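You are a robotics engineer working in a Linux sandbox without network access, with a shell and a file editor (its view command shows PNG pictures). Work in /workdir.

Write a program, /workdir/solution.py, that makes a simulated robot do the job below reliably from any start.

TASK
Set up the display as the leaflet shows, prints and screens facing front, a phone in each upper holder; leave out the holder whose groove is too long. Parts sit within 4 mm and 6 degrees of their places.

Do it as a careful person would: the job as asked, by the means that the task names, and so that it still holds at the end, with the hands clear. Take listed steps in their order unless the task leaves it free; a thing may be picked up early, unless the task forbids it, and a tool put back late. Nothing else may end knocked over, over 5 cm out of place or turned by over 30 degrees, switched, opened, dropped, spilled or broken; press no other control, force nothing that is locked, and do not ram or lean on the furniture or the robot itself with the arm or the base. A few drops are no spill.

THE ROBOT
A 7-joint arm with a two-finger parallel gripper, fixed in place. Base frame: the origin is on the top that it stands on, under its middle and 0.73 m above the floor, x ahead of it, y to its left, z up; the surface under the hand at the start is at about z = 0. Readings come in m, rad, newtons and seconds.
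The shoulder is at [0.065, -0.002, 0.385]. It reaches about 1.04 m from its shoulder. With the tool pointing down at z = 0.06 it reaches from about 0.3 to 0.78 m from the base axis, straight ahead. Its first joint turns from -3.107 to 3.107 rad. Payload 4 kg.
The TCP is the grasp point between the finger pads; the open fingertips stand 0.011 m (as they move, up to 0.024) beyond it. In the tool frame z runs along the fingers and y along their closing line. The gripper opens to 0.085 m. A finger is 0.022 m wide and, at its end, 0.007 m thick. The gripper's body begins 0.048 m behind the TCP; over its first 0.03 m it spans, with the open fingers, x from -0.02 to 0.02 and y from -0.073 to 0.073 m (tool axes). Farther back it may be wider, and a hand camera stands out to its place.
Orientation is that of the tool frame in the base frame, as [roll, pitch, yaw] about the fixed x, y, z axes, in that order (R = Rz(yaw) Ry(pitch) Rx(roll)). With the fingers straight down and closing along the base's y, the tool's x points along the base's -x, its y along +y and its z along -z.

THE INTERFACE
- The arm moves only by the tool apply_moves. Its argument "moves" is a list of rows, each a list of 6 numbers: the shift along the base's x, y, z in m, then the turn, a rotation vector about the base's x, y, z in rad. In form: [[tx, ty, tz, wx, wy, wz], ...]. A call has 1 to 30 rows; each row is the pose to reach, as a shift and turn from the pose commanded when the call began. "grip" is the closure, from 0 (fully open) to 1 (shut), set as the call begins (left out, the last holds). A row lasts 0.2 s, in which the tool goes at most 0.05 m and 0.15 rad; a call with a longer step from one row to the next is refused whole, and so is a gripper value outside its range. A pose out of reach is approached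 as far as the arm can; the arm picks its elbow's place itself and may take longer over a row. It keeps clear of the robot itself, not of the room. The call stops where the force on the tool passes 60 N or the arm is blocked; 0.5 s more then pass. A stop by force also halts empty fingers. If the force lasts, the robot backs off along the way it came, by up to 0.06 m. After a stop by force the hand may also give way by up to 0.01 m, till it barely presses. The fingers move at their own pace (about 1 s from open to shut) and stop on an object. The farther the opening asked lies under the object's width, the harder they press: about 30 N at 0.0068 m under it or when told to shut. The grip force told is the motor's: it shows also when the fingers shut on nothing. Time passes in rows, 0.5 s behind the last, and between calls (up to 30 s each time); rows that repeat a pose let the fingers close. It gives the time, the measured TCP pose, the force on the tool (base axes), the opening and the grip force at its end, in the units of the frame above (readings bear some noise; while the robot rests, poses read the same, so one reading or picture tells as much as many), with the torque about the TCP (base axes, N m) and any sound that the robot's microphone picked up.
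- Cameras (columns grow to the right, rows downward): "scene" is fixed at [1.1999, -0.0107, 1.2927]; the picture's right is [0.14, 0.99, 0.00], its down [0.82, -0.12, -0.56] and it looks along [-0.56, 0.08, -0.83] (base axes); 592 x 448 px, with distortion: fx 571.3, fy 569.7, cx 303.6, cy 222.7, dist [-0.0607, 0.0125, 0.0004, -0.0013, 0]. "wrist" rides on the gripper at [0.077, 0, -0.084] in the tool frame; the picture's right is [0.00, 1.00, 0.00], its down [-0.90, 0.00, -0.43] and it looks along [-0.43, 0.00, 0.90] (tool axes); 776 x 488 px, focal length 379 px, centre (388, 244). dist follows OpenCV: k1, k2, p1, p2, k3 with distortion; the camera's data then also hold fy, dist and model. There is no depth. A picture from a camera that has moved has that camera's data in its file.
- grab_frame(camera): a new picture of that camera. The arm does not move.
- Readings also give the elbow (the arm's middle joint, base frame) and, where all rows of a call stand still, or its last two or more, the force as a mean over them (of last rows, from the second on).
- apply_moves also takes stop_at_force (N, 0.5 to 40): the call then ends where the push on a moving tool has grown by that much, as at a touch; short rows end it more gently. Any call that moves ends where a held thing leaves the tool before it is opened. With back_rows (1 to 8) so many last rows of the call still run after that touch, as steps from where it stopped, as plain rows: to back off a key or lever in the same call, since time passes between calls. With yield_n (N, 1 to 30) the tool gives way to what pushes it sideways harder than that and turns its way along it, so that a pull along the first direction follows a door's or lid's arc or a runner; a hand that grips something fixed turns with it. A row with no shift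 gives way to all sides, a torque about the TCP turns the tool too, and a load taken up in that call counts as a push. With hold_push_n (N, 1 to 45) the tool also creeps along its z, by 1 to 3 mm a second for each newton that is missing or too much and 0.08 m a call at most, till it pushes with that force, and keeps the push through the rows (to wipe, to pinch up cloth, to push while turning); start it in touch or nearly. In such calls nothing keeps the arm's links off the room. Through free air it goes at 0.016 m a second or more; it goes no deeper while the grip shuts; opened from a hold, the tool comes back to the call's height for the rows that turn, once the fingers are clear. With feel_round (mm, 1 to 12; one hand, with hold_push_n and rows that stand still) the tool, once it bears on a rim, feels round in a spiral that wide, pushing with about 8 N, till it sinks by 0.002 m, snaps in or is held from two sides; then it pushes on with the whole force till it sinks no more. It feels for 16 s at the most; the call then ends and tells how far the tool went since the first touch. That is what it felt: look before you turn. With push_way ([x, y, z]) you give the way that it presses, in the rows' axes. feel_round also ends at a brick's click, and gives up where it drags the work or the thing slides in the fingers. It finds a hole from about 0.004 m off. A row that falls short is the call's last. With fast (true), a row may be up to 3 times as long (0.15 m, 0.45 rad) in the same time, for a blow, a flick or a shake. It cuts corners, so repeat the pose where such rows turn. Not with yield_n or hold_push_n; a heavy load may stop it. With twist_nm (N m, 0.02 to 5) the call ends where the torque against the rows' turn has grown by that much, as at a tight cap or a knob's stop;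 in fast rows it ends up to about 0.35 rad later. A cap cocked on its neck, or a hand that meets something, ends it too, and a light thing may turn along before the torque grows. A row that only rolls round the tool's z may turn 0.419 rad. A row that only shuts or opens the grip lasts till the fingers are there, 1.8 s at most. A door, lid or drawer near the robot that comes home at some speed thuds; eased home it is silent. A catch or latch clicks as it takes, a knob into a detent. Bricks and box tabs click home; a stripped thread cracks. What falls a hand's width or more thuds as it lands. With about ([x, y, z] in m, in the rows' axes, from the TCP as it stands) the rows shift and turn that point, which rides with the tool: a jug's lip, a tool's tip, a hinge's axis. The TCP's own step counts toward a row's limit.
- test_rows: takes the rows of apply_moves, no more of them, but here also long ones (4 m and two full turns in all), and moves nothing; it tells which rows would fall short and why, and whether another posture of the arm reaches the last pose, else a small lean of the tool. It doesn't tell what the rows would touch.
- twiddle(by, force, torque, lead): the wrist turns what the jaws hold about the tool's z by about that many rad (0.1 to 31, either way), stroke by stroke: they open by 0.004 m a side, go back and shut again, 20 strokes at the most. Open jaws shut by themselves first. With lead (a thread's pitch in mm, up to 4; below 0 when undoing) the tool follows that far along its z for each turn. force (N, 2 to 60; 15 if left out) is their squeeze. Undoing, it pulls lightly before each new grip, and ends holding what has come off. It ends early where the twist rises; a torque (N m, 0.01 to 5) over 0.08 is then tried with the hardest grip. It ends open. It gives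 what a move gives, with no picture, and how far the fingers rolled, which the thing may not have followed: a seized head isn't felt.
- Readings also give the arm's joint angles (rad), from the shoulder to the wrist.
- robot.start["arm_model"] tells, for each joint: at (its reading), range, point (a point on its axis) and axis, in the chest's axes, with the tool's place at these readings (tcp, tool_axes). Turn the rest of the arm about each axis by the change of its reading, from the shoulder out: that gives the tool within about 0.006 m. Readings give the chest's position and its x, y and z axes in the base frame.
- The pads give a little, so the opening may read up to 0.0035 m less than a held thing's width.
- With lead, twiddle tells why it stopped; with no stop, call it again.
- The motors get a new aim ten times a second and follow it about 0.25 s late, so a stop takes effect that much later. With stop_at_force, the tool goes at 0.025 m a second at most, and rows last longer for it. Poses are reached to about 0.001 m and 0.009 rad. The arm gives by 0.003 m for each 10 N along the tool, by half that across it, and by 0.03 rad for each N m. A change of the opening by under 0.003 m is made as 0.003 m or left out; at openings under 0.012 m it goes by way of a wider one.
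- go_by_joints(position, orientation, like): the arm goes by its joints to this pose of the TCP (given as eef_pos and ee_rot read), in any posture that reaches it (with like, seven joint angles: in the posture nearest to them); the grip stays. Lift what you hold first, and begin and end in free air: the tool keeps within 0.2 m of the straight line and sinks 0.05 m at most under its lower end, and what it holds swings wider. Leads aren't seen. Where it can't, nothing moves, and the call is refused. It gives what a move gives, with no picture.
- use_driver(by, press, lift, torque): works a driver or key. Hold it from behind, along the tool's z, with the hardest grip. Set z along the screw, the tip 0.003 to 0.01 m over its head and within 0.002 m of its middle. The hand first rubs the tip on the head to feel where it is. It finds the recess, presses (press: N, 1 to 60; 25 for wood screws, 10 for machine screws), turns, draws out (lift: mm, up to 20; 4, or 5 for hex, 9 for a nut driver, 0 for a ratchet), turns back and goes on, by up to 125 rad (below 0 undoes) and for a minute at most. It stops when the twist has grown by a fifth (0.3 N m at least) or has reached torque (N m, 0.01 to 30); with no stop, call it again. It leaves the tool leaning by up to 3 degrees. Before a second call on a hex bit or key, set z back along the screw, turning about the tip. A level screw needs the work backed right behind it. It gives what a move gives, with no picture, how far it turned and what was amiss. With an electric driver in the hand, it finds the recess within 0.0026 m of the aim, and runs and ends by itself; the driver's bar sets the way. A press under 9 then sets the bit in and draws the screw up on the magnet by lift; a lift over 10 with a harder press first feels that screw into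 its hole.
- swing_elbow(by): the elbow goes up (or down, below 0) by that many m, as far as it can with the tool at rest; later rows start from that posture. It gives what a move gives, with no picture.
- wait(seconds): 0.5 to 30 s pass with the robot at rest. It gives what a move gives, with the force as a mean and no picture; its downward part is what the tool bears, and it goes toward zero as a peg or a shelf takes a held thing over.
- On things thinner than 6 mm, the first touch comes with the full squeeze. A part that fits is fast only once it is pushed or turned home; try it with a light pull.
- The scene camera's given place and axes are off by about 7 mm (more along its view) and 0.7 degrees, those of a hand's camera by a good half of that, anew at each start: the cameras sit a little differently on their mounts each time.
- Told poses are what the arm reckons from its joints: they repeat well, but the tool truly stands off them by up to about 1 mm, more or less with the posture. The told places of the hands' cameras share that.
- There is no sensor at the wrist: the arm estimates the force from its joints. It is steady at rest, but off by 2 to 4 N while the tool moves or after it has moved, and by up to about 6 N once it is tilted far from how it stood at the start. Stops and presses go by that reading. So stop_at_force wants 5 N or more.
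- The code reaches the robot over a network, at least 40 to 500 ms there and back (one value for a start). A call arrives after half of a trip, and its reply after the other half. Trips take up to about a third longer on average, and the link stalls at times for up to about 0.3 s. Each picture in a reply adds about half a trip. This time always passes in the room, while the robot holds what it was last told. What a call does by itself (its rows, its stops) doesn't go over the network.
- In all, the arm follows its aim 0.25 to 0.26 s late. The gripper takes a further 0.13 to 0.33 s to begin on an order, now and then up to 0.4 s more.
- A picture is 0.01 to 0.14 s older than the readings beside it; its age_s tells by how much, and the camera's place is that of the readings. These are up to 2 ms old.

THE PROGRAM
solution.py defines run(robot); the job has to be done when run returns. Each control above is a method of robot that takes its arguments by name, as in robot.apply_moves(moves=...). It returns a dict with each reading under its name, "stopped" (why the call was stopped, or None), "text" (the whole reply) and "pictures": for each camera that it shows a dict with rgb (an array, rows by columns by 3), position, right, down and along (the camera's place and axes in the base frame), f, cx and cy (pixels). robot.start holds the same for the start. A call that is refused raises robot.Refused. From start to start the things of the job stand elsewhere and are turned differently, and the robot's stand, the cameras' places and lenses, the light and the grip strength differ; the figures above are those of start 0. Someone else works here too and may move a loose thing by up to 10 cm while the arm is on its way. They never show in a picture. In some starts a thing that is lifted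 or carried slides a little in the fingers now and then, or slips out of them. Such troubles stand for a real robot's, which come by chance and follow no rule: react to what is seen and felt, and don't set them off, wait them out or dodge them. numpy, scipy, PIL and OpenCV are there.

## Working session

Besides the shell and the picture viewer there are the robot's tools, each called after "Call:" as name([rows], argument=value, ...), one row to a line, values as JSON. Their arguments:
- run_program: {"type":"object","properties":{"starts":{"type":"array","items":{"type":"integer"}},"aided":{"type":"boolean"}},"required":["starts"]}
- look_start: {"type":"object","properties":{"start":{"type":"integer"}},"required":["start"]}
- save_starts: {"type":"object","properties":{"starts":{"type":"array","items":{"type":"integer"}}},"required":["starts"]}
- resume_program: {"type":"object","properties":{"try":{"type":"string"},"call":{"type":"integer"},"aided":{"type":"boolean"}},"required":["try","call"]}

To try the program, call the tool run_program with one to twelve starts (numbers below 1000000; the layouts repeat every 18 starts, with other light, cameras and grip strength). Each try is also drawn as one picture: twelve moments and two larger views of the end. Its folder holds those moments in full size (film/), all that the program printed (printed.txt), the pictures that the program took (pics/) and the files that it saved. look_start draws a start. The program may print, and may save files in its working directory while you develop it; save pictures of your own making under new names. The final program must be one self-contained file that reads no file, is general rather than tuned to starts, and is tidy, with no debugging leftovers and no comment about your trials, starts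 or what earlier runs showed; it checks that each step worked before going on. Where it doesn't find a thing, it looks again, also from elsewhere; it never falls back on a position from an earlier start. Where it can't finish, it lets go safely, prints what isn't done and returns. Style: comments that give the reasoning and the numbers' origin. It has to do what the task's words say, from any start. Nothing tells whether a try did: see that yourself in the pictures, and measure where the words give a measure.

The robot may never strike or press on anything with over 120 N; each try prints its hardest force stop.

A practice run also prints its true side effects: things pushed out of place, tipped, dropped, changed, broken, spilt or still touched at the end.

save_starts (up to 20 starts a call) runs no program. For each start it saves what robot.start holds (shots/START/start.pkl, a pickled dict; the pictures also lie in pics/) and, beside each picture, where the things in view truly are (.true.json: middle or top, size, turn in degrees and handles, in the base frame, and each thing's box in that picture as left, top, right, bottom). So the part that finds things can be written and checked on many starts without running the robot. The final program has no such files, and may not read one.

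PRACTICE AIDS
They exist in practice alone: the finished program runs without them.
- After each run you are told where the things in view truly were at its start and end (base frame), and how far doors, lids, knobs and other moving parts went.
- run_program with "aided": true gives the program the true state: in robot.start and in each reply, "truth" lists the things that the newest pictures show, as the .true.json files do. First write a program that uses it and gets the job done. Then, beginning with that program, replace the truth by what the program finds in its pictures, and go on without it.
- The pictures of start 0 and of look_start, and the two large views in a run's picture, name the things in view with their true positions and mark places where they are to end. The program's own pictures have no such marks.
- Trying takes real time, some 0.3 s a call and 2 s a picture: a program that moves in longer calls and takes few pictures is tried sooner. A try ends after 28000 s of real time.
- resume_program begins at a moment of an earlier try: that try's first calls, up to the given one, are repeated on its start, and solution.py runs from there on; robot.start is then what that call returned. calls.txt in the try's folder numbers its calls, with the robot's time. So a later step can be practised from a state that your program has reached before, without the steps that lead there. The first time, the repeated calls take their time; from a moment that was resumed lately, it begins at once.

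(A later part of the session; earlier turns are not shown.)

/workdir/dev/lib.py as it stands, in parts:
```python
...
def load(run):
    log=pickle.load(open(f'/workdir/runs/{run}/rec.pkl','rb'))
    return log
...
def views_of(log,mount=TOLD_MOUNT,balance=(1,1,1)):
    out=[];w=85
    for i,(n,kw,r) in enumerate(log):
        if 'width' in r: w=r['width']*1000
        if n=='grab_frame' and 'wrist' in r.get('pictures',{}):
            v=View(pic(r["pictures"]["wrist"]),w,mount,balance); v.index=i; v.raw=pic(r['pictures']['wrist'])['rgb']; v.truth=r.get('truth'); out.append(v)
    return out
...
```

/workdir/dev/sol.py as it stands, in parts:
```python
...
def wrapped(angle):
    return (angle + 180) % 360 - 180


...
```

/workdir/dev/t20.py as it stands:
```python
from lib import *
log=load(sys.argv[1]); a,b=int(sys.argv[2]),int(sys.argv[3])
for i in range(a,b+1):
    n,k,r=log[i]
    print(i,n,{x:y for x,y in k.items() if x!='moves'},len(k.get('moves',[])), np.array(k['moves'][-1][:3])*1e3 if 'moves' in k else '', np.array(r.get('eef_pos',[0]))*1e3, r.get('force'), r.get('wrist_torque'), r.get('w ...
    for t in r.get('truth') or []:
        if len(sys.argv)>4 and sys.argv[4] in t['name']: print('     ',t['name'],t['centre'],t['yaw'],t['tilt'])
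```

```bash
cd /workdir/dev; python3 t20.py 035_start38 236 245 "purple phone" | cut -c1-250; awk '$1>=227 && $1<=246' ../runs/035_start38/notes.txt | cut -c1-170; python3 - <<'E'
from lib import *
log=load('035_start38')
for i in (240,241,242):
    n,k,r=log[i]
    print(i,n,r.get('text','')[:900].replace('\n',' | ') if n!='grab_frame' else '')
    for t in r['truth']: print('    ',t['name'],t['centre'],t['yaw'],t['tilt'])
E
```

```text
236 apply_moves {} 24 [-246.83   12.74   85.38] [413.2 118.4 184.7] [-2.1, -0.8, 0.9] [0.19, -0.33, -0.22] 0.048 451.2 
      purple phone holder [0.252, 0.196, 0.125] 45.0 0
237 grab_frame {'camera': 'wrist'} 0  [0.] None None None None 
      purple phone holder [0.252, 0.196, 0.125] 45.0 0
238 apply_moves {'stop_at_force': 16} 8 [  0.1   -0.16 -30.14] [413.6 118.4 153.9] [-2.2, -0.1, 2.0] [0.33, -0.23, -0.12] 0.048 453.7 
      purple phone holder [0.252, 0.196, 0.125] 45.0 0
239 grab_frame {'camera': 'wrist'} 0  [0.] None None None None 
      purple phone holder [0.252, 0.196, 0.125] 45.0 0
240 apply_moves {} 2 [-0.05 -0.53 -6.25] [413.1 117.9 147.9] [-0.7, 1.1, 1.8] [0.06, -0.18, -0.03] 0.048 455.1 
      purple phone holder [0.252, 0.196, 0.125] 45.0 0
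241 apply_moves {'stop_at_force': 8} 11 [  0.   0. -16.] [413.8 117.7 136.7] [-0.6, 1.3, 2.0] [-0.29, -0.17, -0.15] 0.048 458.2 stopped in row 11: the force on the tool changed by as much as was asked; the commanded pose now lies on the row's line, a
      purple phone holder [0.192, 0.148, 0.088] 133.0 95
242 apply_moves {} 3 [0. 0. 0.] [414.  117.7 136.7] [-0.7, 1.4, 1.7] [-0.28, -0.15, -0.15] 0.048 459.4 
      purple phone holder [0.14, 0.13, 0.015] 111.0 162
243 apply_moves {'grip': 0.3764705882352941} 1 [0. 0. 0.] [413.9 117.7 136.7] [-0.4, 1.5, 1.1] [-0.27, -0.16, -0.15] 0.0527 460.7 
      purple phone holder [0.14, 0.13, 0.015] 111.0 162
244 apply_moves {} 1 [0. 0. 0.] [414.  117.7 136.7] [-0.4, 1.5, 1.1] [-0.27, -0.16, -0.14] 0.0527 461.5 
      purple phone holder [0.14, 0.13, 0.015] 111.0 162
245 apply_moves {} 7 [-0.01  0.01 50.  ] [413.1 117.9 186.9] [0.0, 0.4, -0.5] [0.17, -0.04, -0.37] 0.0527 463.6 
      purple phone holder [0.14, 0.13, 0.015] 111.0 162
227 fit plinth [0.86 -0.54 0.13 -0.05 0.05 -0.04] 0.89 863
227 fit shelf [-0.20 -1.02 0.03 0.03 -0.03 0.08] 0.95 1180
227 rests shelf [-0.20 -1.02 0.03 0.03 -0.03 0.08] [1.05 0.09]
227 fit sign [0.38 0.48 0.03 0.09 0.01 0.10] 0.94 605
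227 rests sign [0.38 0.48 0.03 0.09 0.01 0.10] [0.56 0.13]
227 fit yellow holder [-1.70 -1.97 0.02 -0.00 0.00 -0.57] 0.86 199
227 rests yellow holder [-1.70 -1.97 0.02 -0.00 0.00 -0.57] [2.60 0.57]
227 fit purple holder [0.37 1.23 0.03 0.01 -0.00 0.83] 0.83 206
227 rests purple holder [0.37 1.23 0.03 0.01 -0.00 0.83] [1.28 0.83]
227 fit white holder [0.64 -0.78 -0.06 0.00 0.00 -1.18] 0.89 216
227 rests white holder [0.64 -0.78 -0.06 0.00 0.00 -1.18] [1.02 1.18]
227 fit red holder [-0.67 -0.38 0.00 -0.00 -0.00 -0.64] 0.89 188
227 rests red holder [-0.67 -0.38 0.00 -0.00 -0.00 -0.64] [0.77 0.64]
227 grasp yellow name tile 0.00 [0.00 0.00 37.0] -90.00 0.00
229 fit yellow name tile [-0.90 1.07 0.02 -0.04 -0.00 -0.18] 1.00 98
233 gripped 48.00 [-1.20 0.90 2.50] [-0.03 -0.59 -0.80 -0.09 0.18 -0.12]
235 held yellow name tile [0.12 0.32 0.31 -0.01 -0.04 -0.03] 0.93 127
237 held yellow name tile [0.13 0.03 0.04 0.03 0.12 -0.05] 0.99 127
239 held yellow name tile [-0.02 0.04 -0.02 0.01 0.10 -0.03] 0.98 127
239 fit shelf [-0.31 0.33 0.56 -0.00 -0.02 0.01] 1.00 348
242 down [0.00 0.00 0.00] [-0.44 -0.34 -0.18] [-0.03 0.09 -0.06] [-0.70 1.40 1.70]
246 fit shelf [-0.00 -0.12 -0.12 0.01 -0.00 -0.03] 0.83 212
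246 fit yellow name tile [0.46 -0.10 0.00 -0.24 0.00 0.07] 1.00 102
246 rests yellow name tile [0.46 -0.10 0.00 -0.24 0.00 0.07] [0.46 0.25]
246 grasp purple name tile 0.00 [0.00 0.00 37.0] -90.00 0.00
240 apply_moves clock: 455.1 | eef_pos: [0.4131, 0.1179, 0.1479] | ee_rot: [-3.138, 0.0, 0.785] | force: [-0.7, 1.1, 1.8] | wrist_torque: [0.06, -0.18, -0.03] | width: 0.048 | grip_force: 40.9 | joint angles: [0.141, 0.597, -0.239, 2.084, 0.278, 0.492, 0.199] | elbow: [0.2928, 0.0281, 0.734] | joints allow a turn about the tool's z of: [4.712, -3.665] | chest position: [0.0001, -0.0, 0.3848] | chest axes: [[1.0, 0.0, 0.0], [0.0, 1.0, 0.0], [0.0, 0.0, 1.0]]
     display riser [0.417, 0.049, 0.061] 135.0 0
     display riser [0.226, 0.24, 0.061] 135.0 0
     display shelf [0.322, 0.145, 0.112] 135.0 0
     green sign [0.321, 0.145, 0.165] 135.0 0
     dummy phone [0.129, 0.291, 0.085] 135.0 0
     yellow phone holder [0.375, 0.076, 0.125] 44.0 0
     yellow name tile [0.414, 0.118, 0.125] 135.0 0
     dummy phone [0.047, 0.373, 0.085] 135.0 0
     purple phone holder [0.252, 0.196, 0.125] 45.0 0
     purple name tile [0.608, 0.159, 0.027] 135.0 0
     white phone holder [0.443, 0.183, 0.048] 44.0 0
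     white name tile [0.619, 0.063, 0.027] 135.0 0
     red phone holder [0.358, 0.266, 0.047] 44.0 0
     red name tile [0.566, 0.116, 0.027] 135.0 0
     display plinth [0.366, 0.189, 0.021] 135.0 0
     display ware board [0.38, 0.203, 0.021] 135.0 0
241 apply_moves clock: 458.2 | eef_pos: [0.4138, 0.1177, 0.1367] | ee_rot: [-3.142, 0.0, 0.787] | force: [-0.6, 1.3, 2.0] | wrist_torque: [-0.29, -0.17, -0.15] | width: 0.048 | grip_force: 40.6 | joint angles: [0.161, 0.621, -0.218, 2.093, 0.291, 0.457, 0.185] | elbow: [0.302, 0.0332, 0.728] | joints allow a turn about the tool's z of: [4.712, -3.665] | chest position: [0.0001, -0.0, 0.3848] | chest axes: [[1.0, 0.0, 0.0], [0.0, 1.0, 0.0], [0.0, 0.0, 1.0]] | stopped in row 11: the force on the tool changed by as much as was asked; the commanded pose now lies on the row's line, as far along as the tool got
     display riser [0.417, 0.049, 0.061] 135.0 0
     display riser [0.226, 0.24, 0.062] 135.0 0
     display shelf [0.322, 0.145, 0.112] 135.0 0
     green sign [0.321, 0.146, 0.165] 135.0 0
     dummy phone [0.129, 0.291, 0.085] 135.0 0
     yellow phone holder [0.375, 0.076, 0.125] 44.0 0
     yellow name tile [0.414, 0.118, 0.114] 135.0 0
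     dummy phone [0.047, 0.373, 0.085] 135.0 0
     purple phone holder [0.192, 0.148, 0.088] 133.0 95
     purple name tile [0.608, 0.159, 0.027] 135.0 0
     white phone holder [0.443, 0.183, 0.048] 44.0 0
     white name tile [0.619, 0.063, 0.027] 135.0 0
     red phone holder [0.358, 0.266, 0.047] 44.0 0
     red name tile [0.566, 0.116, 0.027] 135.0 0
     display plinth [0.366, 0.189, 0.021] 135.0 0
     display ware board [0.38, 0.203, 0.021] 135.0 0
242 apply_moves clock: 459.4 | eef_pos: [0.414, 0.1177, 0.1367] | ee_rot: [-3.142, 0.0, 0.785] | force: [-0.7, 1.4, 1.7] | mean force: [-0.75, 1.34, 1.81] | wrist_torque: [-0.28, -0.15, -0.15] | width: 0.048 | grip_force: 40.5 | joint angles: [0.159, 0.621, -0.218, 2.091, 0.291, 0.457, 0.185] | elbow: [0.302, 0.0332, 0.728] | joints allow a turn about the tool's z of: [4.712, -3.665] | chest position: [0.0001, -0.0, 0.3848] | chest axes: [[1.0, 0.0, 0.0], [0.0, 1.0, 0.0], [0.0, 0.0, 1.0]]
     display riser [0.417, 0.049, 0.061] 135.0 0
     display riser [0.226, 0.24, 0.062] 135.0 0
     display shelf [0.322, 0.145, 0.112] 135.0 0
     green sign [0.321, 0.146, 0.165] 135.0 0
     dummy phone [0.129, 0.291, 0.085] 135.0 0
     yellow phone holder [0.375, 0.076, 0.125] 44.0 0
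     yellow name tile [0.414, 0.118, 0.114] 135.0 0
     dummy phone [0.047, 0.373, 0.085] 135.0 0
     purple phone holder [0.14, 0.13, 0.015] 111.0 162
     purple name tile [0.608, 0.159, 0.027] 135.0 0
     white phone holder [0.443, 0.183, 0.048] 44.0 0
     white name tile [0.619, 0.063, 0.027] 135.0 0
     red phone holder [0.358, 0.266, 0.047] 44.0 0
     red name tile [0.566, 0.116, 0.027] 135.0 0
     display plinth [0.366, 0.189, 0.021] 135.0 0
     display ware board [0.38, 0.203, 0.021] 135.0 0
```

```bash
cd /workdir/dev; python3 - <<'E'
from lib import *
log=load('035_start63')
for i,(n,k,r) in enumerate(log):
    if 'joint angles' in r: print(i,len(k.get('moves',[])),np.round(np.array(r['eef_pos'])*1e3),np.round(np.degrees(r['ee_rot'])),np.round(np.degrees(r['joint angles'])),np.round(np.array(r['elbow'])*1e3))
E
cat ../runs/035_start38/calls.txt | sed -n 238,246p | cut -c1-200
```

```text
0 0 [470. -18. 357.] [180.   0. 180.] [-50.  48. -92.  94.  48.  89. 135.] [ 251. -245.  669.]
1 1 [470. -18. 357.] [180.   0. 180.] [-50.  48. -92.  94.  48.  89. 135.] [ 252. -245.  669.]
2 26 [367. 104. 395.] [171.  -5.  80.] [ -75.   11. -103.  111.   14.   62.   47.] [ 66. -75. 799.]
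3 14 [305. 138. 415.] [180. -15.  30.] [-100.   18. -140.  118.   16.   62.  -17.] [  23. -120.  787.]
5 9 [324. -86. 415.] [-180.  -15.  -17.] [-125.   26. -131.  118.   27.   67.  -32.] [ -56. -136.  766.]
7 26 [336. -98. 242.] [ 180.   -9. -130.] [-145.  -30. -111.  123.  -24.   50.  -83.] [225. 135. 748.]
8 2 [337. -98. 236.] [-180.  -10. -134.] [-145.  -32. -111.  123.  -26.   50.  -85.] [238. 142. 739.]
10 26 [ 307. -224.  236.] [-179.   -8.  -60.] [-175.  -26. -114.  127.  -39.   40.   27.] [246.  31. 761.]
11 6 [ 294. -248.  235.] [180. -10. -46.] [-175.  -31. -104.  128.  -51.   46.   58.] [283.  31. 741.]
13 15 [306.  29. 248.] [-180.   -5.    7.] [-107.  -21.  -93.  137.  -34.   43.   46.] [ 94. 150. 777.]
15 26 [ 322. -113.  237.] [-178.   -8.   71.] [-169.  -24. -120.  126.  -34.   53.  142.] [232.  49. 766.]
16 7 [ 313. -150.  236.] [180. -10.  86.] [-175.  -30. -114.  123.  -39.   60.  171.] [275.  32. 746.]
18 13 [294. -80. 236.] [180. -10.  43.] [-150.  -26.  -94.  138.  -48.   53.  133.] [220. 106. 759.]
20 20 [368. 150. 304.] [-180.  -10.  110.] [-114.  -25. -109.  113.  -36.   68.  131.] [123. 175. 762.]
22 23 [338. 164. 304.] [180. -10.  30.] [-84. -39. -76. 124. -49.  67.  60.] [ 23. 266. 709.]
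24 22 [348. 197. 303.] [180. -10. -50.] [-89. -66. -65. 112. -55.  92. -20.] [ 43. 387. 549.]
26 26 [ 460. -221.  331.] [-179.   -7.  -56.] [-161.  -50.  -87.   96.  -53.   82.   23.] [364. 116. 652.]
27 13 [ 422. -312.  337.] [-179.   -8.  -57.] [-175.  -48.  -90.   93.  -54.   81.   32.] [377.  37. 659.]
28 1 [ 422. -311.  350.] [-179.   -8.  -57.] [-175.  -48.  -89.   92.  -52.   83.   31.] [373.  38. 664.]
238 453.7 s apply_moves
239 453.9 s grab_frame
240 455.1 s apply_moves
241 458.2 s apply_moves
242 459.4 s apply_moves
243 460.7 s apply_moves
244 461.5 s apply_moves
245 463.6 s apply_moves
246 463.7 s grab_frame
```

```bash
cd /workdir/dev; cat > jumps.py <<'E'
"""jumps.py prefixes: things that jump while the hand is far from them"""
from lib import *
for d in sorted(glob.glob('/workdir/runs/0*_start*')):
    run=d.split('/')[-1]
    if not any(run.startswith(p) for p in sys.argv[1:]): continue
    try: log=load(run)
    except Exception: continue
    last={}; tcp=None; n_touch=0
    for i,(n,k,r) in enumerate(log):
        prev=tcp
        if 'eef_pos' in r: tcp=np.array(r['eef_pos'])*1e3
        for t in r.get('truth') or []:
            if t['name'] in ('display riser','dummy phone'): continue
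            p=np.array(t['centre'])*1e3; o=last.get(t['name'])
            if o and o[0]>=i-1 and prev is not None and min(norm(p-tcp),norm(o[1]-prev))>110 and (norm(p-o[1])>1.8 or abs(wrapped(t['yaw']-o[2]))>1.5 or abs(t['tilt']-o[3])>1.5) and 'board' not in t['name']:
                print(run,i,t['name'],o[1],o[2],o[3],'->',p,t['yaw'],t['tilt'],'tcp',tcp.round(),{a:b for a,b in k.items() if a!='moves'},bool(r.get('stopped')))
            last[t['name']]=(i,p,t['yaw'],t['tilt'])
E
python3 jumps.py 0 2>&1 | cut -c1-220 | grep -v "plinth" | head -70
```

```text
016_start15 321 purple phone holder [217.  62. 125.] 0.0 0 -> [221.  62. 125.] 0.0 0 tcp [184.  62. 244.] {'stop_at_force': 8} True
016_start15 324 purple phone holder [221.  62. 125.] 0.0 0 -> [223.  62. 125.] 1.0 0 tcp [185.  62. 229.] {'stop_at_force': 8} False
016_start4 210 purple phone holder [216.  10. 125.] 0.0 0 -> [212.  11. 125.] -1.0 0 tcp [ 275. -159.  136.] {} False
016_start4 310 purple phone holder [214.  11. 125.] -1.0 0 -> [218.  11. 125.] -1.0 0 tcp [182.  11. 232.] {'stop_at_force': 8} True
016_start4 322 purple phone holder [218.  11. 125.] -1.0 0 -> [223.  11. 125.] -2.0 0 tcp [183.  11. 233.] {'stop_at_force': 16} False
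016_start4 344 purple phone holder [223.  11. 125.] -1.0 0 -> [219.  11. 125.] -2.0 0 tcp [182.  11. 234.] {'stop_at_force': 16} False
016_start9 318 purple phone holder [217. -40. 125.] 0.0 0 -> [220. -40. 125.] -1.0 0 tcp [183. -39. 232.] {'stop_at_force': 8} True
026_start12 352 purple phone holder [200. 213. 125.] 44.0 0 -> [199. 213. 125.] 44.0 2 tcp [190. 203. 238.] {'grip': 0.10588235294117643} False
026_start12 353 purple phone holder [199. 213. 125.] 44.0 2 -> [199. 213. 125.] 45.0 0 tcp [190. 203. 238.] {} False
026_start12 390 purple phone holder [199. 214. 125.] 45.0 0 -> [201. 215. 125.] 45.0 0 tcp [192. 202. 238.] {'stop_at_force': 16} False
026_start12 401 purple phone holder [200. 215. 125.] 46.0 0 -> [202. 216. 125.] 45.0 0 tcp [192. 203. 238.] {'stop_at_force': 16} False
026_start12 469 purple phone holder [201. 217. 125.] 46.0 0 -> [200. 216. 125.] 46.0 2 tcp [191. 204. 238.] {'grip': 0.10588235294117643} False
026_start12 470 purple phone holder [200. 216. 125.] 46.0 2 -> [200. 216. 125.] 46.0 0 tcp [191. 204. 238.] {} False
026_start12 480 purple phone holder [201. 217. 125.] 46.0 0 -> [200. 216. 126.] 46.0 3 tcp [192. 204. 238.] {'grip': 0.10588235294117643} False
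026_start12 481 purple phone holder [200. 216. 126.] 46.0 3 -> [201. 216. 125.] 46.0 0 tcp [192. 204. 238.] {} False
026_start27 343 purple phone holder [218. -39. 125.] 0.0 0 -> [221. -39. 125.] 0.0 0 tcp [204. -38. 238.] {'stop_at_force': 16} False
026_start27 344 purple phone holder [221. -39. 125.] 0.0 0 -> [220. -39. 126.] 0.0 4 tcp [204. -38. 239.] {'grip': 0.10588235294117643} False
026_start27 345 purple phone holder [220. -39. 126.] 0.0 4 -> [221. -39. 125.] 0.0 0 tcp [204. -38. 239.] {} False
026_start27 376 purple phone holder [220. -38. 125.] 1.0 0 -> [222. -38. 125.] 1.0 0 tcp [203. -38. 239.] {'stop_at_force': 16} False
026_start27 399 purple phone holder [222. -37. 125.] 1.0 0 -> [221. -37. 126.] 1.0 3 tcp [203. -38. 238.] {'grip': 0.10588235294117643} False
026_start27 400 purple phone holder [221. -37. 126.] 1.0 3 -> [222. -37. 125.] 1.0 0 tcp [203. -38. 238.] {} False
026_start27 449 purple phone holder [222. -37. 125.] 1.0 0 -> [221. -37. 125.] 1.0 3 tcp [206. -37. 238.] {'grip': 0.10588235294117643} False
026_start27 450 purple phone holder [221. -37. 125.] 1.0 3 -> [222. -37. 125.] 1.0 0 tcp [206. -37. 238.] {} False
026_start27 459 purple phone holder [222. -37. 125.] 1.0 0 -> [224. -37. 125.] 2.0 0 tcp [206. -37. 240.] {'stop_at_force': 16} False
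026_start27 460 purple phone holder [224. -37. 125.] 2.0 0 -> [223. -37. 125.] 1.0 2 tcp [206. -37. 239.] {'grip': 0.10588235294117643} False
026_start27 461 purple phone holder [223. -37. 125.] 1.0 2 -> [223. -37. 125.] 1.0 0 tcp [206. -37. 239.] {} False
026_start35 360 purple phone holder [218. -40. 125.] 1.0 0 -> [220. -40. 125.] 1.0 0 tcp [204. -41. 239.] {'stop_at_force': 16} False
026_start35 361 purple phone holder [220. -40. 125.] 1.0 0 -> [219. -39. 125.] 1.0 3 tcp [204. -41. 239.] {'grip': 0.10588235294117643} False
026_start35 362 purple phone holder [219. -39. 125.] 1.0 3 -> [220. -39. 125.] 1.0 0 tcp [204. -41. 239.] {} False
026_start35 410 yellow phone holder [ 218. -211.  125.] -1.0 0 -> [ 220. -212.  125.] -1.0 0 tcp [ 204. -211.  238.] {'stop_at_force': 16} False
026_start35 421 purple phone holder [219. -39. 125.] 3.0 0 -> [222. -39. 125.] 3.0 0 tcp [206. -41. 240.] {'stop_at_force': 16} False
026_start35 455 purple phone holder [221. -39. 125.] 3.0 0 -> [221. -39. 125.] 3.0 2 tcp [206. -41. 238.] {'grip': 0.10588235294117643} False
026_start35 456 purple phone holder [221. -39. 125.] 3.0 2 -> [221. -39. 125.] 4.0 0 tcp [206. -41. 238.] {} False
026_start35 488 purple phone holder [221. -39. 125.] 3.0 0 -> [220. -39. 125.] 3.0 2 tcp [206. -40. 239.] {'grip': 0.10588235294117643} False
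026_start35 489 purple phone holder [220. -39. 125.] 3.0 2 -> [221. -39. 125.] 3.0 0 tcp [206. -40. 239.] {} False
026_start35 499 purple phone holder [220. -39. 125.] 3.0 0 -> [220. -39. 125.] 4.0 2 tcp [206. -41. 239.] {'grip': 0.10588235294117643} False
026_start35 500 purple phone holder [220. -39. 125.] 4.0 2 -> [220. -39. 125.] 4.0 0 tcp [206. -41. 239.] {} False
026_start35 516 yellow phone holder [ 221. -211.  125.] -1.0 0 -> [ 221. -211.  125.] -1.0 2 tcp [ 205. -212.  240.] {'grip': 0.10588235294117643} False
026_start35 517 yellow phone holder [ 221. -211.  125.] -1.0 2 -> [ 221. -211.  125.] -1.0 0 tcp [ 205. -212.  239.] {} False
026_start35 549 yellow phone holder [ 222. -211.  125.] -1.0 0 -> [ 221. -211.  125.] -1.0 2 tcp [ 205. -212.  239.] {'grip': 0.10588235294117643} False
026_start35 550 yellow phone holder [ 221. -211.  125.] -1.0 2 -> [ 222. -211.  125.] -1.0 0 tcp [ 205. -212.  239.] {} False
026_start35 636 purple phone holder [219. -39. 125.] 4.0 0 -> [221. -39. 125.] 3.0 0 tcp [206. -42. 238.] {'stop_at_force': 16} False
026_start35 637 purple phone holder [221. -39. 125.] 3.0 0 -> [220. -39. 125.] 3.0 2 tcp [206. -42. 238.] {'grip': 0.10588235294117643} False
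026_start35 638 purple phone holder [220. -39. 125.] 3.0 2 -> [221. -39. 125.] 3.0 0 tcp [206. -42. 238.] {} False
026_start35 648 purple phone holder [222. -39. 125.] 3.0 0 -> [221. -39. 125.] 4.0 2 tcp [206. -41. 239.] {'grip': 0.10588235294117643} False
026_start35 649 purple phone holder [221. -39. 125.] 4.0 2 -> [221. -39. 125.] 4.0 0 tcp [206. -41. 239.] {} False
027_start12 627 red phone holder [ 45. 472.  32.] -37.0 0 -> [ 34. 487.  32.] -59.0 0 tcp [ 59. 291. 183.] {} False
028_start26 171 purple phone holder [216. 231. 125.] 45.0 0 -> [211. 226. 125.] 46.0 0 tcp [401. 209.  53.] {'stop_at_force': 8} True
033_start37 318 purple phone holder [164. 250. 125.] 45.0 0 -> [163. 248. 125.] 45.0 0 tcp [144. 228. 235.] {} False
034_start53 492 purple phone holder [218. -39. 126.] 0.0 3 -> [216. -39. 126.] 1.0 3 tcp [164. -51. 280.] {} False
034_start53 502 purple phone holder [216. -39. 126.] 0.0 3 -> [218. -40. 126.] 0.0 3 tcp [194. -46. 237.] {} False
034_start53 544 purple phone holder [216. -39. 126.] 0.0 3 -> [218. -39. 126.] -1.0 3 tcp [193. -46. 237.] {} False
034_start53 565 purple phone holder [217. -39. 126.] 0.0 3 -> [219. -39. 125.] 1.0 0 tcp [192. -46. 235.] {} False
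035_start38 241 purple phone holder [252. 196. 125.] 45.0 0 -> [192. 148.  88.] 133.0 95 tcp [414. 118. 137.] {'stop_at_force': 8} True
035_start38 242 purple phone holder [192. 148.  88.] 133.0 95 -> [140. 130.  15.] 111.0 162 tcp [414. 118. 137.] {} False
```

```bash
cd /workdir/dev; python3 - <<'E'
from lib import *
for d in sorted(glob.glob('/workdir/runs/0*_start*')):
    run=d.split('/')[-1]
    if run<'024': continue
    try: log=load(run)
    except Exception: continue
    q=np.degrees([r['joint angles'] for n,k,r in log if 'joint angles' in r]); e=np.array([r['elbow'] for n,k,r in log if 'elbow' in r])*1e3
    print(run,int(run.split('start')[1])%18,'start',q[0,:3].round(),'q1',q[:,0].min().round(),q[:,0].max().round(),'q2min',q[:,1].min().round(),'q3',q[:,2].min().round(),q[:,2].max().round(),'|q3|>45: %.2f'%np.mean(abs(q[:,2])>45),'elbow z',e[:,2].min().round())
for s in range(18):
    st=pickle.load(open(f'/workdir/shots/{s}/start.pkl','rb')); print(s,np.degrees(st['joint angles']).round(),np.round(np.array(st['eef_pos'])*1e3))
E
```

```text
024_start10 10 start [-32.  43. -57.] q1 -33.0 82.0 q2min -19.0 q3 -93.0 -16.0 |q3|>45: 0.33 elbow z 466.0
024_start12 12 start [  2.  26. -36.] q1 -47.0 93.0 q2min -15.0 q3 -91.0 2.0 |q3|>45: 0.07 elbow z 534.0
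024_start15 15 start [-24.  38. -55.] q1 -74.0 30.0 q2min -17.0 q3 -90.0 -6.0 |q3|>45: 0.15 elbow z 650.0
024_start3 3 start [48. 20. -7.] q1 -15.0 85.0 q2min -14.0 q3 -71.0 6.0 |q3|>45: 0.02 elbow z 590.0
025_start10 10 start [-32.  43. -57.] q1 -33.0 72.0 q2min -19.0 q3 -94.0 -25.0 |q3|>45: 0.33 elbow z 548.0
025_start12 12 start [  2.  26. -36.] q1 -32.0 65.0 q2min -15.0 q3 -91.0 -5.0 |q3|>45: 0.04 elbow z 592.0
026_start12 12 start [  2.  26. -36.] q1 -30.0 92.0 q2min -15.0 q3 -91.0 20.0 |q3|>45: 0.06 elbow z 533.0
026_start15 15 start [-24.  38. -55.] q1 -89.0 30.0 q2min -17.0 q3 -90.0 0.0 |q3|>45: 0.04 elbow z 557.0
026_start22 4 start [-13.  17.  24.] q1 -73.0 60.0 q2min -14.0 q3 -53.0 50.0 |q3|>45: 0.01 elbow z 570.0
026_start23 5 start [-45.  22.   5.] q1 -76.0 30.0 q2min -16.0 q3 -89.0 6.0 |q3|>45: 0.03 elbow z 539.0
026_start27 9 start [12. 32. 43.] q1 -74.0 65.0 q2min -19.0 q3 -86.0 45.0 |q3|>45: 0.02 elbow z 424.0
026_start35 17 start [22. 22. 50.] q1 -72.0 137.0 q2min -28.0 q3 -29.0 155.0 |q3|>45: 0.26 elbow z 538.0
027_start12 12 start [  2.  26. -36.] q1 -29.0 93.0 q2min -16.0 q3 -91.0 -10.0 |q3|>45: 0.01 elbow z 579.0
028_start12 12 start [  2.  26. -36.] q1 -32.0 92.0 q2min -15.0 q3 -91.0 1.0 |q3|>45: 0.11 elbow z 530.0
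028_start19 1 start [75. 21. -4.] q1 -17.0 92.0 q2min -16.0 q3 -57.0 17.0 |q3|>45: 0.02 elbow z 606.0
028_start23 5 start [-45.  22.   5.] q1 -76.0 79.0 q2min -17.0 q3 -89.0 33.0 |q3|>45: 0.02 elbow z 540.0
028_start24 6 start [-32.  43. -66.] q1 -37.0 71.0 q2min -18.0 q3 -93.0 -9.0 |q3|>45: 0.18 elbow z 543.0
028_start26 8 start [-26.  40. -59.] q1 -36.0 72.0 q2min -19.0 q3 -93.0 -1.0 |q3|>45: 0.21 elbow z 538.0
028_start33 15 start [  4.  27. -35.] q1 -86.0 33.0 q2min -15.0 q3 -83.0 2.0 |q3|>45: 0.08 elbow z 559.0
029_start20 2 start [-14.  28.  25.] q1 -31.0 67.0 q2min -14.0 q3 -74.0 25.0 |q3|>45: 0.10 elbow z 549.0
029_start33 15 start [  4.  27. -35.] q1 -87.0 33.0 q2min -18.0 q3 -83.0 5.0 |q3|>45: 0.14 elbow z 466.0
030_start20 2 start [-14.  28.  25.] q1 -72.0 101.0 q2min -14.0 q3 -146.0 25.0 |q3|>45: 0.16 elbow z 535.0
030_start33 15 start [  4.  27. -35.] q1 -137.0 40.0 q2min -15.0 q3 -158.0 -2.0 |q3|>45: 0.28 elbow z 548.0
031_start20 2 start [-14.  28.  25.] q1 -21.0 66.0 q2min -14.0 q3 -75.0 25.0 |q3|>45: 0.27 elbow z 588.0
032_start20 2 start [-14.  28.  25.] q1 -21.0 79.0 q2min -14.0 q3 -89.0 25.0 |q3|>45: 0.41 elbow z 578.0
033_start37 1 start [51. 25. -9.] q1 -16.0 88.0 q2min -14.0 q3 -69.0 7.0 |q3|>45: 0.02 elbow z 603.0
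033_start41 5 start [-37.  42. -72.] q1 -79.0 71.0 q2min -17.0 q3 -92.0 20.0 |q3|>45: 0.04 elbow z 536.0
033_start45 9 start [-35.  35.   9.] q1 -85.0 64.0 q2min -16.0 q3 -86.0 28.0 |q3|>45: 0.05 elbow z 426.0
033_start50 14 start [75. 21. -6.] q1 -18.0 91.0 q2min -15.0 q3 -60.0 15.0 |q3|>45: 0.01 elbow z 606.0
033_start51 15 start [-15.  29.  25.] q1 -80.0 60.0 q2min -14.0 q3 -65.0 25.0 |q3|>45: 0.01 elbow z 560.0
033_start53 17 start [-24.  18.  18.] q1 -83.0 67.0 q2min -26.0 q3 -99.0 32.0 |q3|>45: 0.05 elbow z 320.0
034_start21 3 start [35. 28. -9.] q1 -21.0 84.0 q2min -14.0 q3 -72.0 4.0 |q3|>45: 0.11 elbow z 576.0
034_start51 15 start [-15.  29.  25.] q1 -80.0 80.0 q2min -14.0 q3 -64.0 49.0 |q3|>45: 0.02 elbow z 561.0
034_start53 17 start [-24.  18.  18.] q1 -83.0 58.0 q2min -15.0 q3 -62.0 19.0 |q3|>45: 0.01 elbow z 551.0
035_start38 2 start [ 3. 31. 41.] q1 -115.0 90.0 q2min -15.0 q3 -151.0 41.0 |q3|>45: 0.07 elbow z 566.0
035_start58 4 start [-74.  27.   2.] q1 -84.0 64.0 q2min -15.0 q3 -83.0 36.0 |q3|>45: 0.02 elbow z 556.0
035_start63 9 start [-50.  48. -92.] q1 -175.0 -50.0 q2min -66.0 q3 -140.0 -65.0 |q3|>45: 1.00 elbow z 549.0
035_start71 17 start [-70.  17.   4.] q1 -84.0 73.0 q2min -15.0 q3 -60.0 28.0 |q3|>45: 0.02 elbow z 530.0
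0 [ 69.  21.  -5.  92.   2.  68. 105.] [190. 419. 350.]
1 [ 62.  32.  -9.  87.   6.  61. 108.] [250. 460. 281.]
2 [  5.  32. -36.  81.  19.  73. 138.] [498. 216. 346.]
3 [ 48.  20.  -7.  98.   3.  62. 124.] [310. 336. 325.]
4 [   5.   31.   41.   85.  -21.   72. -142.] [ 516. -169.  334.]
5 [ -1.  26. -39.  89.  17.  72. 138.] [459. 194. 359.]
6 [   4.   30.   39.   91.  -20.   67. -141.] [ 500. -167.  313.]
7 [ 68.  21.  -8. 101.   3.  58. 103.] [173. 400. 300.]
8 [-21.  41. -54.  88.  35.  69. 141.] [537.  84. 284.]
9 [ -31.   28.   14.   79.   -7.   74. -135.] [ 442. -316.  362.]
10 [-32.  43. -57.  89.  38.  68. 148.] [544.   2. 273.]
11 [ -49.   30.    4.   82.   -2.   68. -127.] [ 375. -393.  322.]
12 [  2.  26. -36.  94.  16.  66. 138.] [449. 197. 329.]
13 [-23.  45. -55.  83.  38.  71. 143.] [566.  62. 277.]
14 [ 23.  39. -17.  78.  12.  65. 138.] [514. 292. 273.]
15 [-24.  38. -55.  83.  31.  75. 147.] [541.  60. 335.]
16 [  26.   39.   54.   87.  -32.   70. -147.] [555. -44. 292.]
17 [  19.   39.   47.   89.  -30.   65. -146.] [554. -76. 265.]
```

```bash
cd /workdir/dev; python3 - <<'E'
from lib import *
log=load('035_start38')
print(log[241][1])
E
cat > /workdir/solution.py <<'E'
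import numpy as np
def show(tag,r):
    t=[t for t in r['truth'] if t['name']=='purple phone holder']
    key=(t[0]['centre'],t[0]['yaw'],t[0]['tilt']) if t else None
    if key!=show.last or tag=='first': print(tag,r['clock'],r['eef_pos'],bool(r['stopped']),key)
    show.last=key
show.last=None
def run(robot):
    rows=lambda d,n:[[0,0,d*k/n,0,0,0] for k in range(1,n+1)]
    show('first',robot.apply_moves(moves=rows(-0.016,11),stop_at_force=8))
    for k in range(40):
        show(f'up{k}',robot.apply_moves(moves=rows(0.004,2)))
        show(f'down{k}',robot.apply_moves(moves=rows(-0.009,6),stop_at_force=8))
E
```

```text
{'moves': [[0.0, 0.0, -0.0014545454545454675, -2.3166040873083343e-26, 1.084202172485505e-19, -3.3336685986179165e-23], [0.0, 0.0, -0.0029090909090909063, -2.3166040873083343e-26, 1.084202172485505e-19, -3.3336685986179165e-23], [0.0, 0.0, -0.004363636363636374, -2.3166040873083343e-26, 1.084202172485505e-19, -3.3336685986179165e-23], [0.0, 0.0, -0.005818181818181813, 5.421006229219345e-20, 0.0, -6.667337192305452e-23], [0.0, 0.0, -0.0072727272727272805, 5.421006229219345e-20, 0.0, -6.667337192305452e-23], [0.0, 0.0, -0.008727272727272719, 5.421006229219345e-20, 0.0, -6.667337192305452e-23], [0.0, 0.0, -0.010181818181818188, 5.421006229219345e-20, -1.0842012458438695e-19, -1.1475637118485905e-22], [0.0, 0.0, -0.011636363636363625, -5.421010862427529e-20, -2.168403418329375e-19, -4.8082999261804535e-23], [0.0, 0.0, -0.013090909090909094, -2.7105077478178544e-20, -2.168403418329375e-19, -8.14196852479837e-23], [0.0, 0.0, -0.014545454545454533, -2.7105077478178544e-20, -2.168403418329375e-19, -8.14196852479837e-23], [0.0, 0.0, -0.016, -8.131516293641292e-20, -1.0842012458438695e-19, -4.8082999261804535e-23]], 'stop_at_force': 8}
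```

Call:
resume_program(try="035_start38", call=240, aided=true)

```text
start 38: the program ran to its end; ended at 572 s after 81 calls; force stops 0; side effects: fair tile honey is still touched; picture: runs/036_start38/film.png
truly, at the start (base frame, m): display riser middle [0.489, -0.048, 0.057], turned 135.0 degrees; display riser middle [0.448, -0.007, 0.057], turned 135.0 degrees; display shelf middle [0.64, -0.057, 0.029], turned -135.0 degrees; green sign middle [0.537, 0.038, 0.062], turned 135.0 degrees; dummy phone middle [0.129, 0.291, 0.085], turned 135.0 degrees; yellow phone holder middle [0.232, 0.345, 0.033], turned -125.0 degrees; yellow name tile middle [0.661, 0.106, 0.027], turned 135.0 degrees; dummy phone middle [0.047, 0.373, 0.085], turned 135.0 degrees; purple phone holder middle [0.244, 0.492, 0.033], turned 45.0 degrees; purple name tile middle [0.608, 0.159, 0.027], turned 135.0 degrees; white phone holder middle [0.307, 0.428, 0.033], turned 45.0 degrees; white name tile middle [0.619, 0.063, 0.027], turned 135.0 degrees; red phone holder middle [0.098, 0.465, 0.032], turned -20.0 degrees; red name tile middle [0.566, 0.116, 0.027], turned 135.0 degrees; display leaflet middle [0.392, -0.28, 0.133], turned 143.0 degrees
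truly, at the end (base frame, m): display riser middle [0.417, 0.05, 0.061], turned 135.0 degrees; display riser middle [0.226, 0.24, 0.062], turned 135.0 degrees; display shelf middle [0.322, 0.145, 0.112], turned 135.0 degrees; green sign middle [0.322, 0.145, 0.165], turned 135.0 degrees; dummy phone middle [0.129, 0.291, 0.085], turned 135.0 degrees; yellow phone holder middle [0.375, 0.076, 0.125], turned 44.0 degrees; yellow name tile middle [0.414, 0.118, 0.114], turned 135.0 degrees; dummy phone middle [0.047, 0.373, 0.085], turned 135.0 degrees; purple phone holder middle [0.14, 0.13, 0.015], turned 111.0 degrees; purple name tile middle [0.608, 0.159, 0.027], turned 135.0 degrees; white phone holder middle [0.443, 0.183, 0.048], turned 44.0 degrees; white name tile middle [0.619, 0.063, 0.027], turned 135.0 degrees; red phone holder middle [0.359, 0.267, 0.047], turned 44.0 degrees; red name tile middle [0.566, 0.116, 0.027], turned 135.0 degrees; display plinth middle [0.366, 0.189, 0.021], turned 135.0 degrees; display ware board middle [0.38, 0.203, 0.021], turned 135.0 degrees
first 458.2 [0.4136, 0.1179, 0.1369] True ([0.192, 0.148, 0.088], 133.0, 95)
up0 459.2 [0.4136, 0.1178, 0.1406] False ([0.14, 0.13, 0.015], 111.0, 162)
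```

```bash
cat > /workdir/solution.py <<'E'
import numpy as np
def show(tag,r):
    t=[(t['centre'],t['yaw'],t['tilt']) for t in r['truth'] if t['name'] in ('purple phone holder','display shelf')]
    print(tag,r['clock'],r['eef_pos'],r['force'],bool(r['stopped']),t)
def run(robot):
    rows=lambda d,n:[[0,0,d*k/n,0,0,0] for k in range(1,n+1)]
    show('wait',robot.wait(seconds=6))
    show('touch',robot.apply_moves(moves=rows(-0.016,11),stop_at_force=8))
    show('wait',robot.wait(seconds=1))
E
```

```text
(no output)
```

Call:
resume_program(try="035_start38", call=240, aided=true)

```text
start 38: the program ran to its end; ended at 466 s after 3 calls; force stops 0; side effects: fair tile honey is still touched; picture: runs/037_start38/film.png
truly, at the start (base frame, m): display riser middle [0.489, -0.048, 0.057], turned 135.0 degrees; display riser middle [0.448, -0.007, 0.057], turned 135.0 degrees; display shelf middle [0.64, -0.057, 0.029], turned -135.0 degrees; green sign middle [0.537, 0.038, 0.062], turned 135.0 degrees; dummy phone middle [0.129, 0.291, 0.085], turned 135.0 degrees; yellow phone holder middle [0.232, 0.345, 0.033], turned -125.0 degrees; yellow name tile middle [0.661, 0.106, 0.027], turned 135.0 degrees; dummy phone middle [0.047, 0.373, 0.085], turned 135.0 degrees; purple phone holder middle [0.244, 0.492, 0.033], turned 45.0 degrees; purple name tile middle [0.608, 0.159, 0.027], turned 135.0 degrees; white phone holder middle [0.307, 0.428, 0.033], turned 45.0 degrees; white name tile middle [0.619, 0.063, 0.027], turned 135.0 degrees; red phone holder middle [0.098, 0.465, 0.032], turned -20.0 degrees; red name tile middle [0.566, 0.116, 0.027], turned 135.0 degrees; display leaflet middle [0.392, -0.28, 0.133], turned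 143.0 degrees
truly, at the end (base frame, m): display riser middle [0.417, 0.049, 0.061], turned 135.0 degrees; display riser middle [0.226, 0.24, 0.061], turned 135.0 degrees; display shelf middle [0.322, 0.145, 0.112], turned 135.0 degrees; green sign middle [0.321, 0.145, 0.165], turned 135.0 degrees; dummy phone middle [0.129, 0.291, 0.085], turned 135.0 degrees; yellow phone holder middle [0.375, 0.076, 0.125], turned 44.0 degrees; yellow name tile middle [0.414, 0.118, 0.114], turned 135.0 degrees; dummy phone middle [0.047, 0.373, 0.085], turned 135.0 degrees; purple phone holder middle [0.252, 0.196, 0.125], turned 45.0 degrees; purple name tile middle [0.608, 0.159, 0.027], turned 135.0 degrees; white phone holder middle [0.443, 0.183, 0.048], turned 44.0 degrees; white name tile middle [0.619, 0.063, 0.027], turned 135.0 degrees; red phone holder middle [0.358, 0.266, 0.047], turned 44.0 degrees; red name tile middle [0.566, 0.116, 0.027], turned 135.0 degrees; display plinth middle [0.366, 0.189, 0.021], turned 135.0 degrees; display ware board middle [0.38, 0.203, 0.021], turned 135.0 degrees
wait 461.7 [0.4132, 0.1178, 0.1483] [-0.8, 1.1, 1.8] False [([0.322, 0.145, 0.112], 135.0, 0), ([0.252, 0.196, 0.125], 45.0, 0)]
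touch 464.7 [0.4135, 0.1177, 0.1367] [-0.9, -0.7, 2.2] True [([0.322, 0.145, 0.112], 135.0, 0), ([0.252, 0.196, 0.125], 45.0, 0)]
wait 466.4 [0.4138, 0.1177, 0.1367] [-0.7, -0.7, 1.8] False [([0.322, 0.145, 0.112], 135.0, 0), ([0.252, 0.196, 0.125], 45.0, 0)]
```

```bash
cat > /workdir/solution.py <<'E'
import numpy as np
last={}
def show(tag,r):
    for t in r['truth']:
        if 'holder' in t['name']:
            p=np.array(t['centre'])*1e3; o=last.setdefault(t['name'],p)
            if np.linalg.norm(p-o)>1.8: print(tag,r['clock'],t['name'],o,p,t['tilt']); last[t['name']]=p
def run(robot):
    rows=lambda d,n:[[0,0,d*k/n,0,0,0] for k in range(1,n+1)]
    show('wait',robot.wait(seconds=6))
    show('touch',robot.apply_moves(moves=rows(-0.016,11),stop_at_force=8))
    n=0
    for k in range(500):
        show(f'up{k}',robot.apply_moves(moves=rows(0.003,1)))
        r=robot.apply_moves(moves=rows(-0.008,6),stop_at_force=8); n+=bool(r['stopped'])
        show(f'down{k}',r)
    print(n,r['eef_pos'])
E
```

```text
(no output)
```

Call:
resume_program(try="035_start38", call=240, aided=true)

```text
start 38: the program ran to its end; ended at 1785 s after 1002 calls; force stops 0; side effects: fair tile honey is still touched; picture: runs/038_start38/film.png
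truly, at the start (base frame, m): display riser middle [0.489, -0.048, 0.057], turned 135.0 degrees; display riser middle [0.448, -0.007, 0.057], turned 135.0 degrees; display shelf middle [0.64, -0.057, 0.029], turned -135.0 degrees; green sign middle [0.537, 0.038, 0.062], turned 135.0 degrees; dummy phone middle [0.129, 0.291, 0.085], turned 135.0 degrees; yellow phone holder middle [0.232, 0.345, 0.033], turned -125.0 degrees; yellow name tile middle [0.661, 0.106, 0.027], turned 135.0 degrees; dummy phone middle [0.047, 0.373, 0.085], turned 135.0 degrees; purple phone holder middle [0.244, 0.492, 0.033], turned 45.0 degrees; purple name tile middle [0.608, 0.159, 0.027], turned 135.0 degrees; white phone holder middle [0.307, 0.428, 0.033], turned 45.0 degrees; white name tile middle [0.619, 0.063, 0.027], turned 135.0 degrees; red phone holder middle [0.098, 0.465, 0.032], turned -20.0 degrees; red name tile middle [0.566, 0.116, 0.027], turned 135.0 degrees; display leaflet middle [0.392, -0.28, 0.133], turned 143.0 degrees
truly, at the end (base frame, m): display riser middle [0.418, 0.05, 0.061], turned 135.0 degrees; display riser middle [0.226, 0.241, 0.061], turned 135.0 degrees; display shelf middle [0.322, 0.146, 0.112], turned 135.0 degrees; green sign middle [0.323, 0.145, 0.165], turned 135.0 degrees; dummy phone middle [0.129, 0.291, 0.085], turned 135.0 degrees; yellow phone holder middle [0.376, 0.077, 0.125], turned 45.0 degrees; yellow name tile middle [0.414, 0.118, 0.114], turned 135.0 degrees; dummy phone middle [0.047, 0.373, 0.085], turned 135.0 degrees; purple phone holder middle [0.258, 0.199, 0.125], turned 45.0 degrees; purple name tile middle [0.608, 0.159, 0.027], turned 135.0 degrees; white phone holder middle [0.444, 0.184, 0.048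], turned 44.0 degrees; white name tile middle [0.619, 0.063, 0.027], turned 135.0 degrees; red phone holder middle [0.359, 0.267, 0.047], turned 44.0 degrees; red name tile middle [0.566, 0.116, 0.027], turned 135.0 degrees; display plinth middle [0.367, 0.19, 0.021], turned 135.0 degrees; display ware board middle [0.38, 0.203, 0.021], turned 135.0 degrees
up22 523.9 purple phone holder [252. 196. 125.] [255. 200. 125.] 0
down168 911.4 purple phone holder [255. 200. 125.] [257. 199. 125.] 0
500 [0.4137, 0.1174, 0.1366]
```

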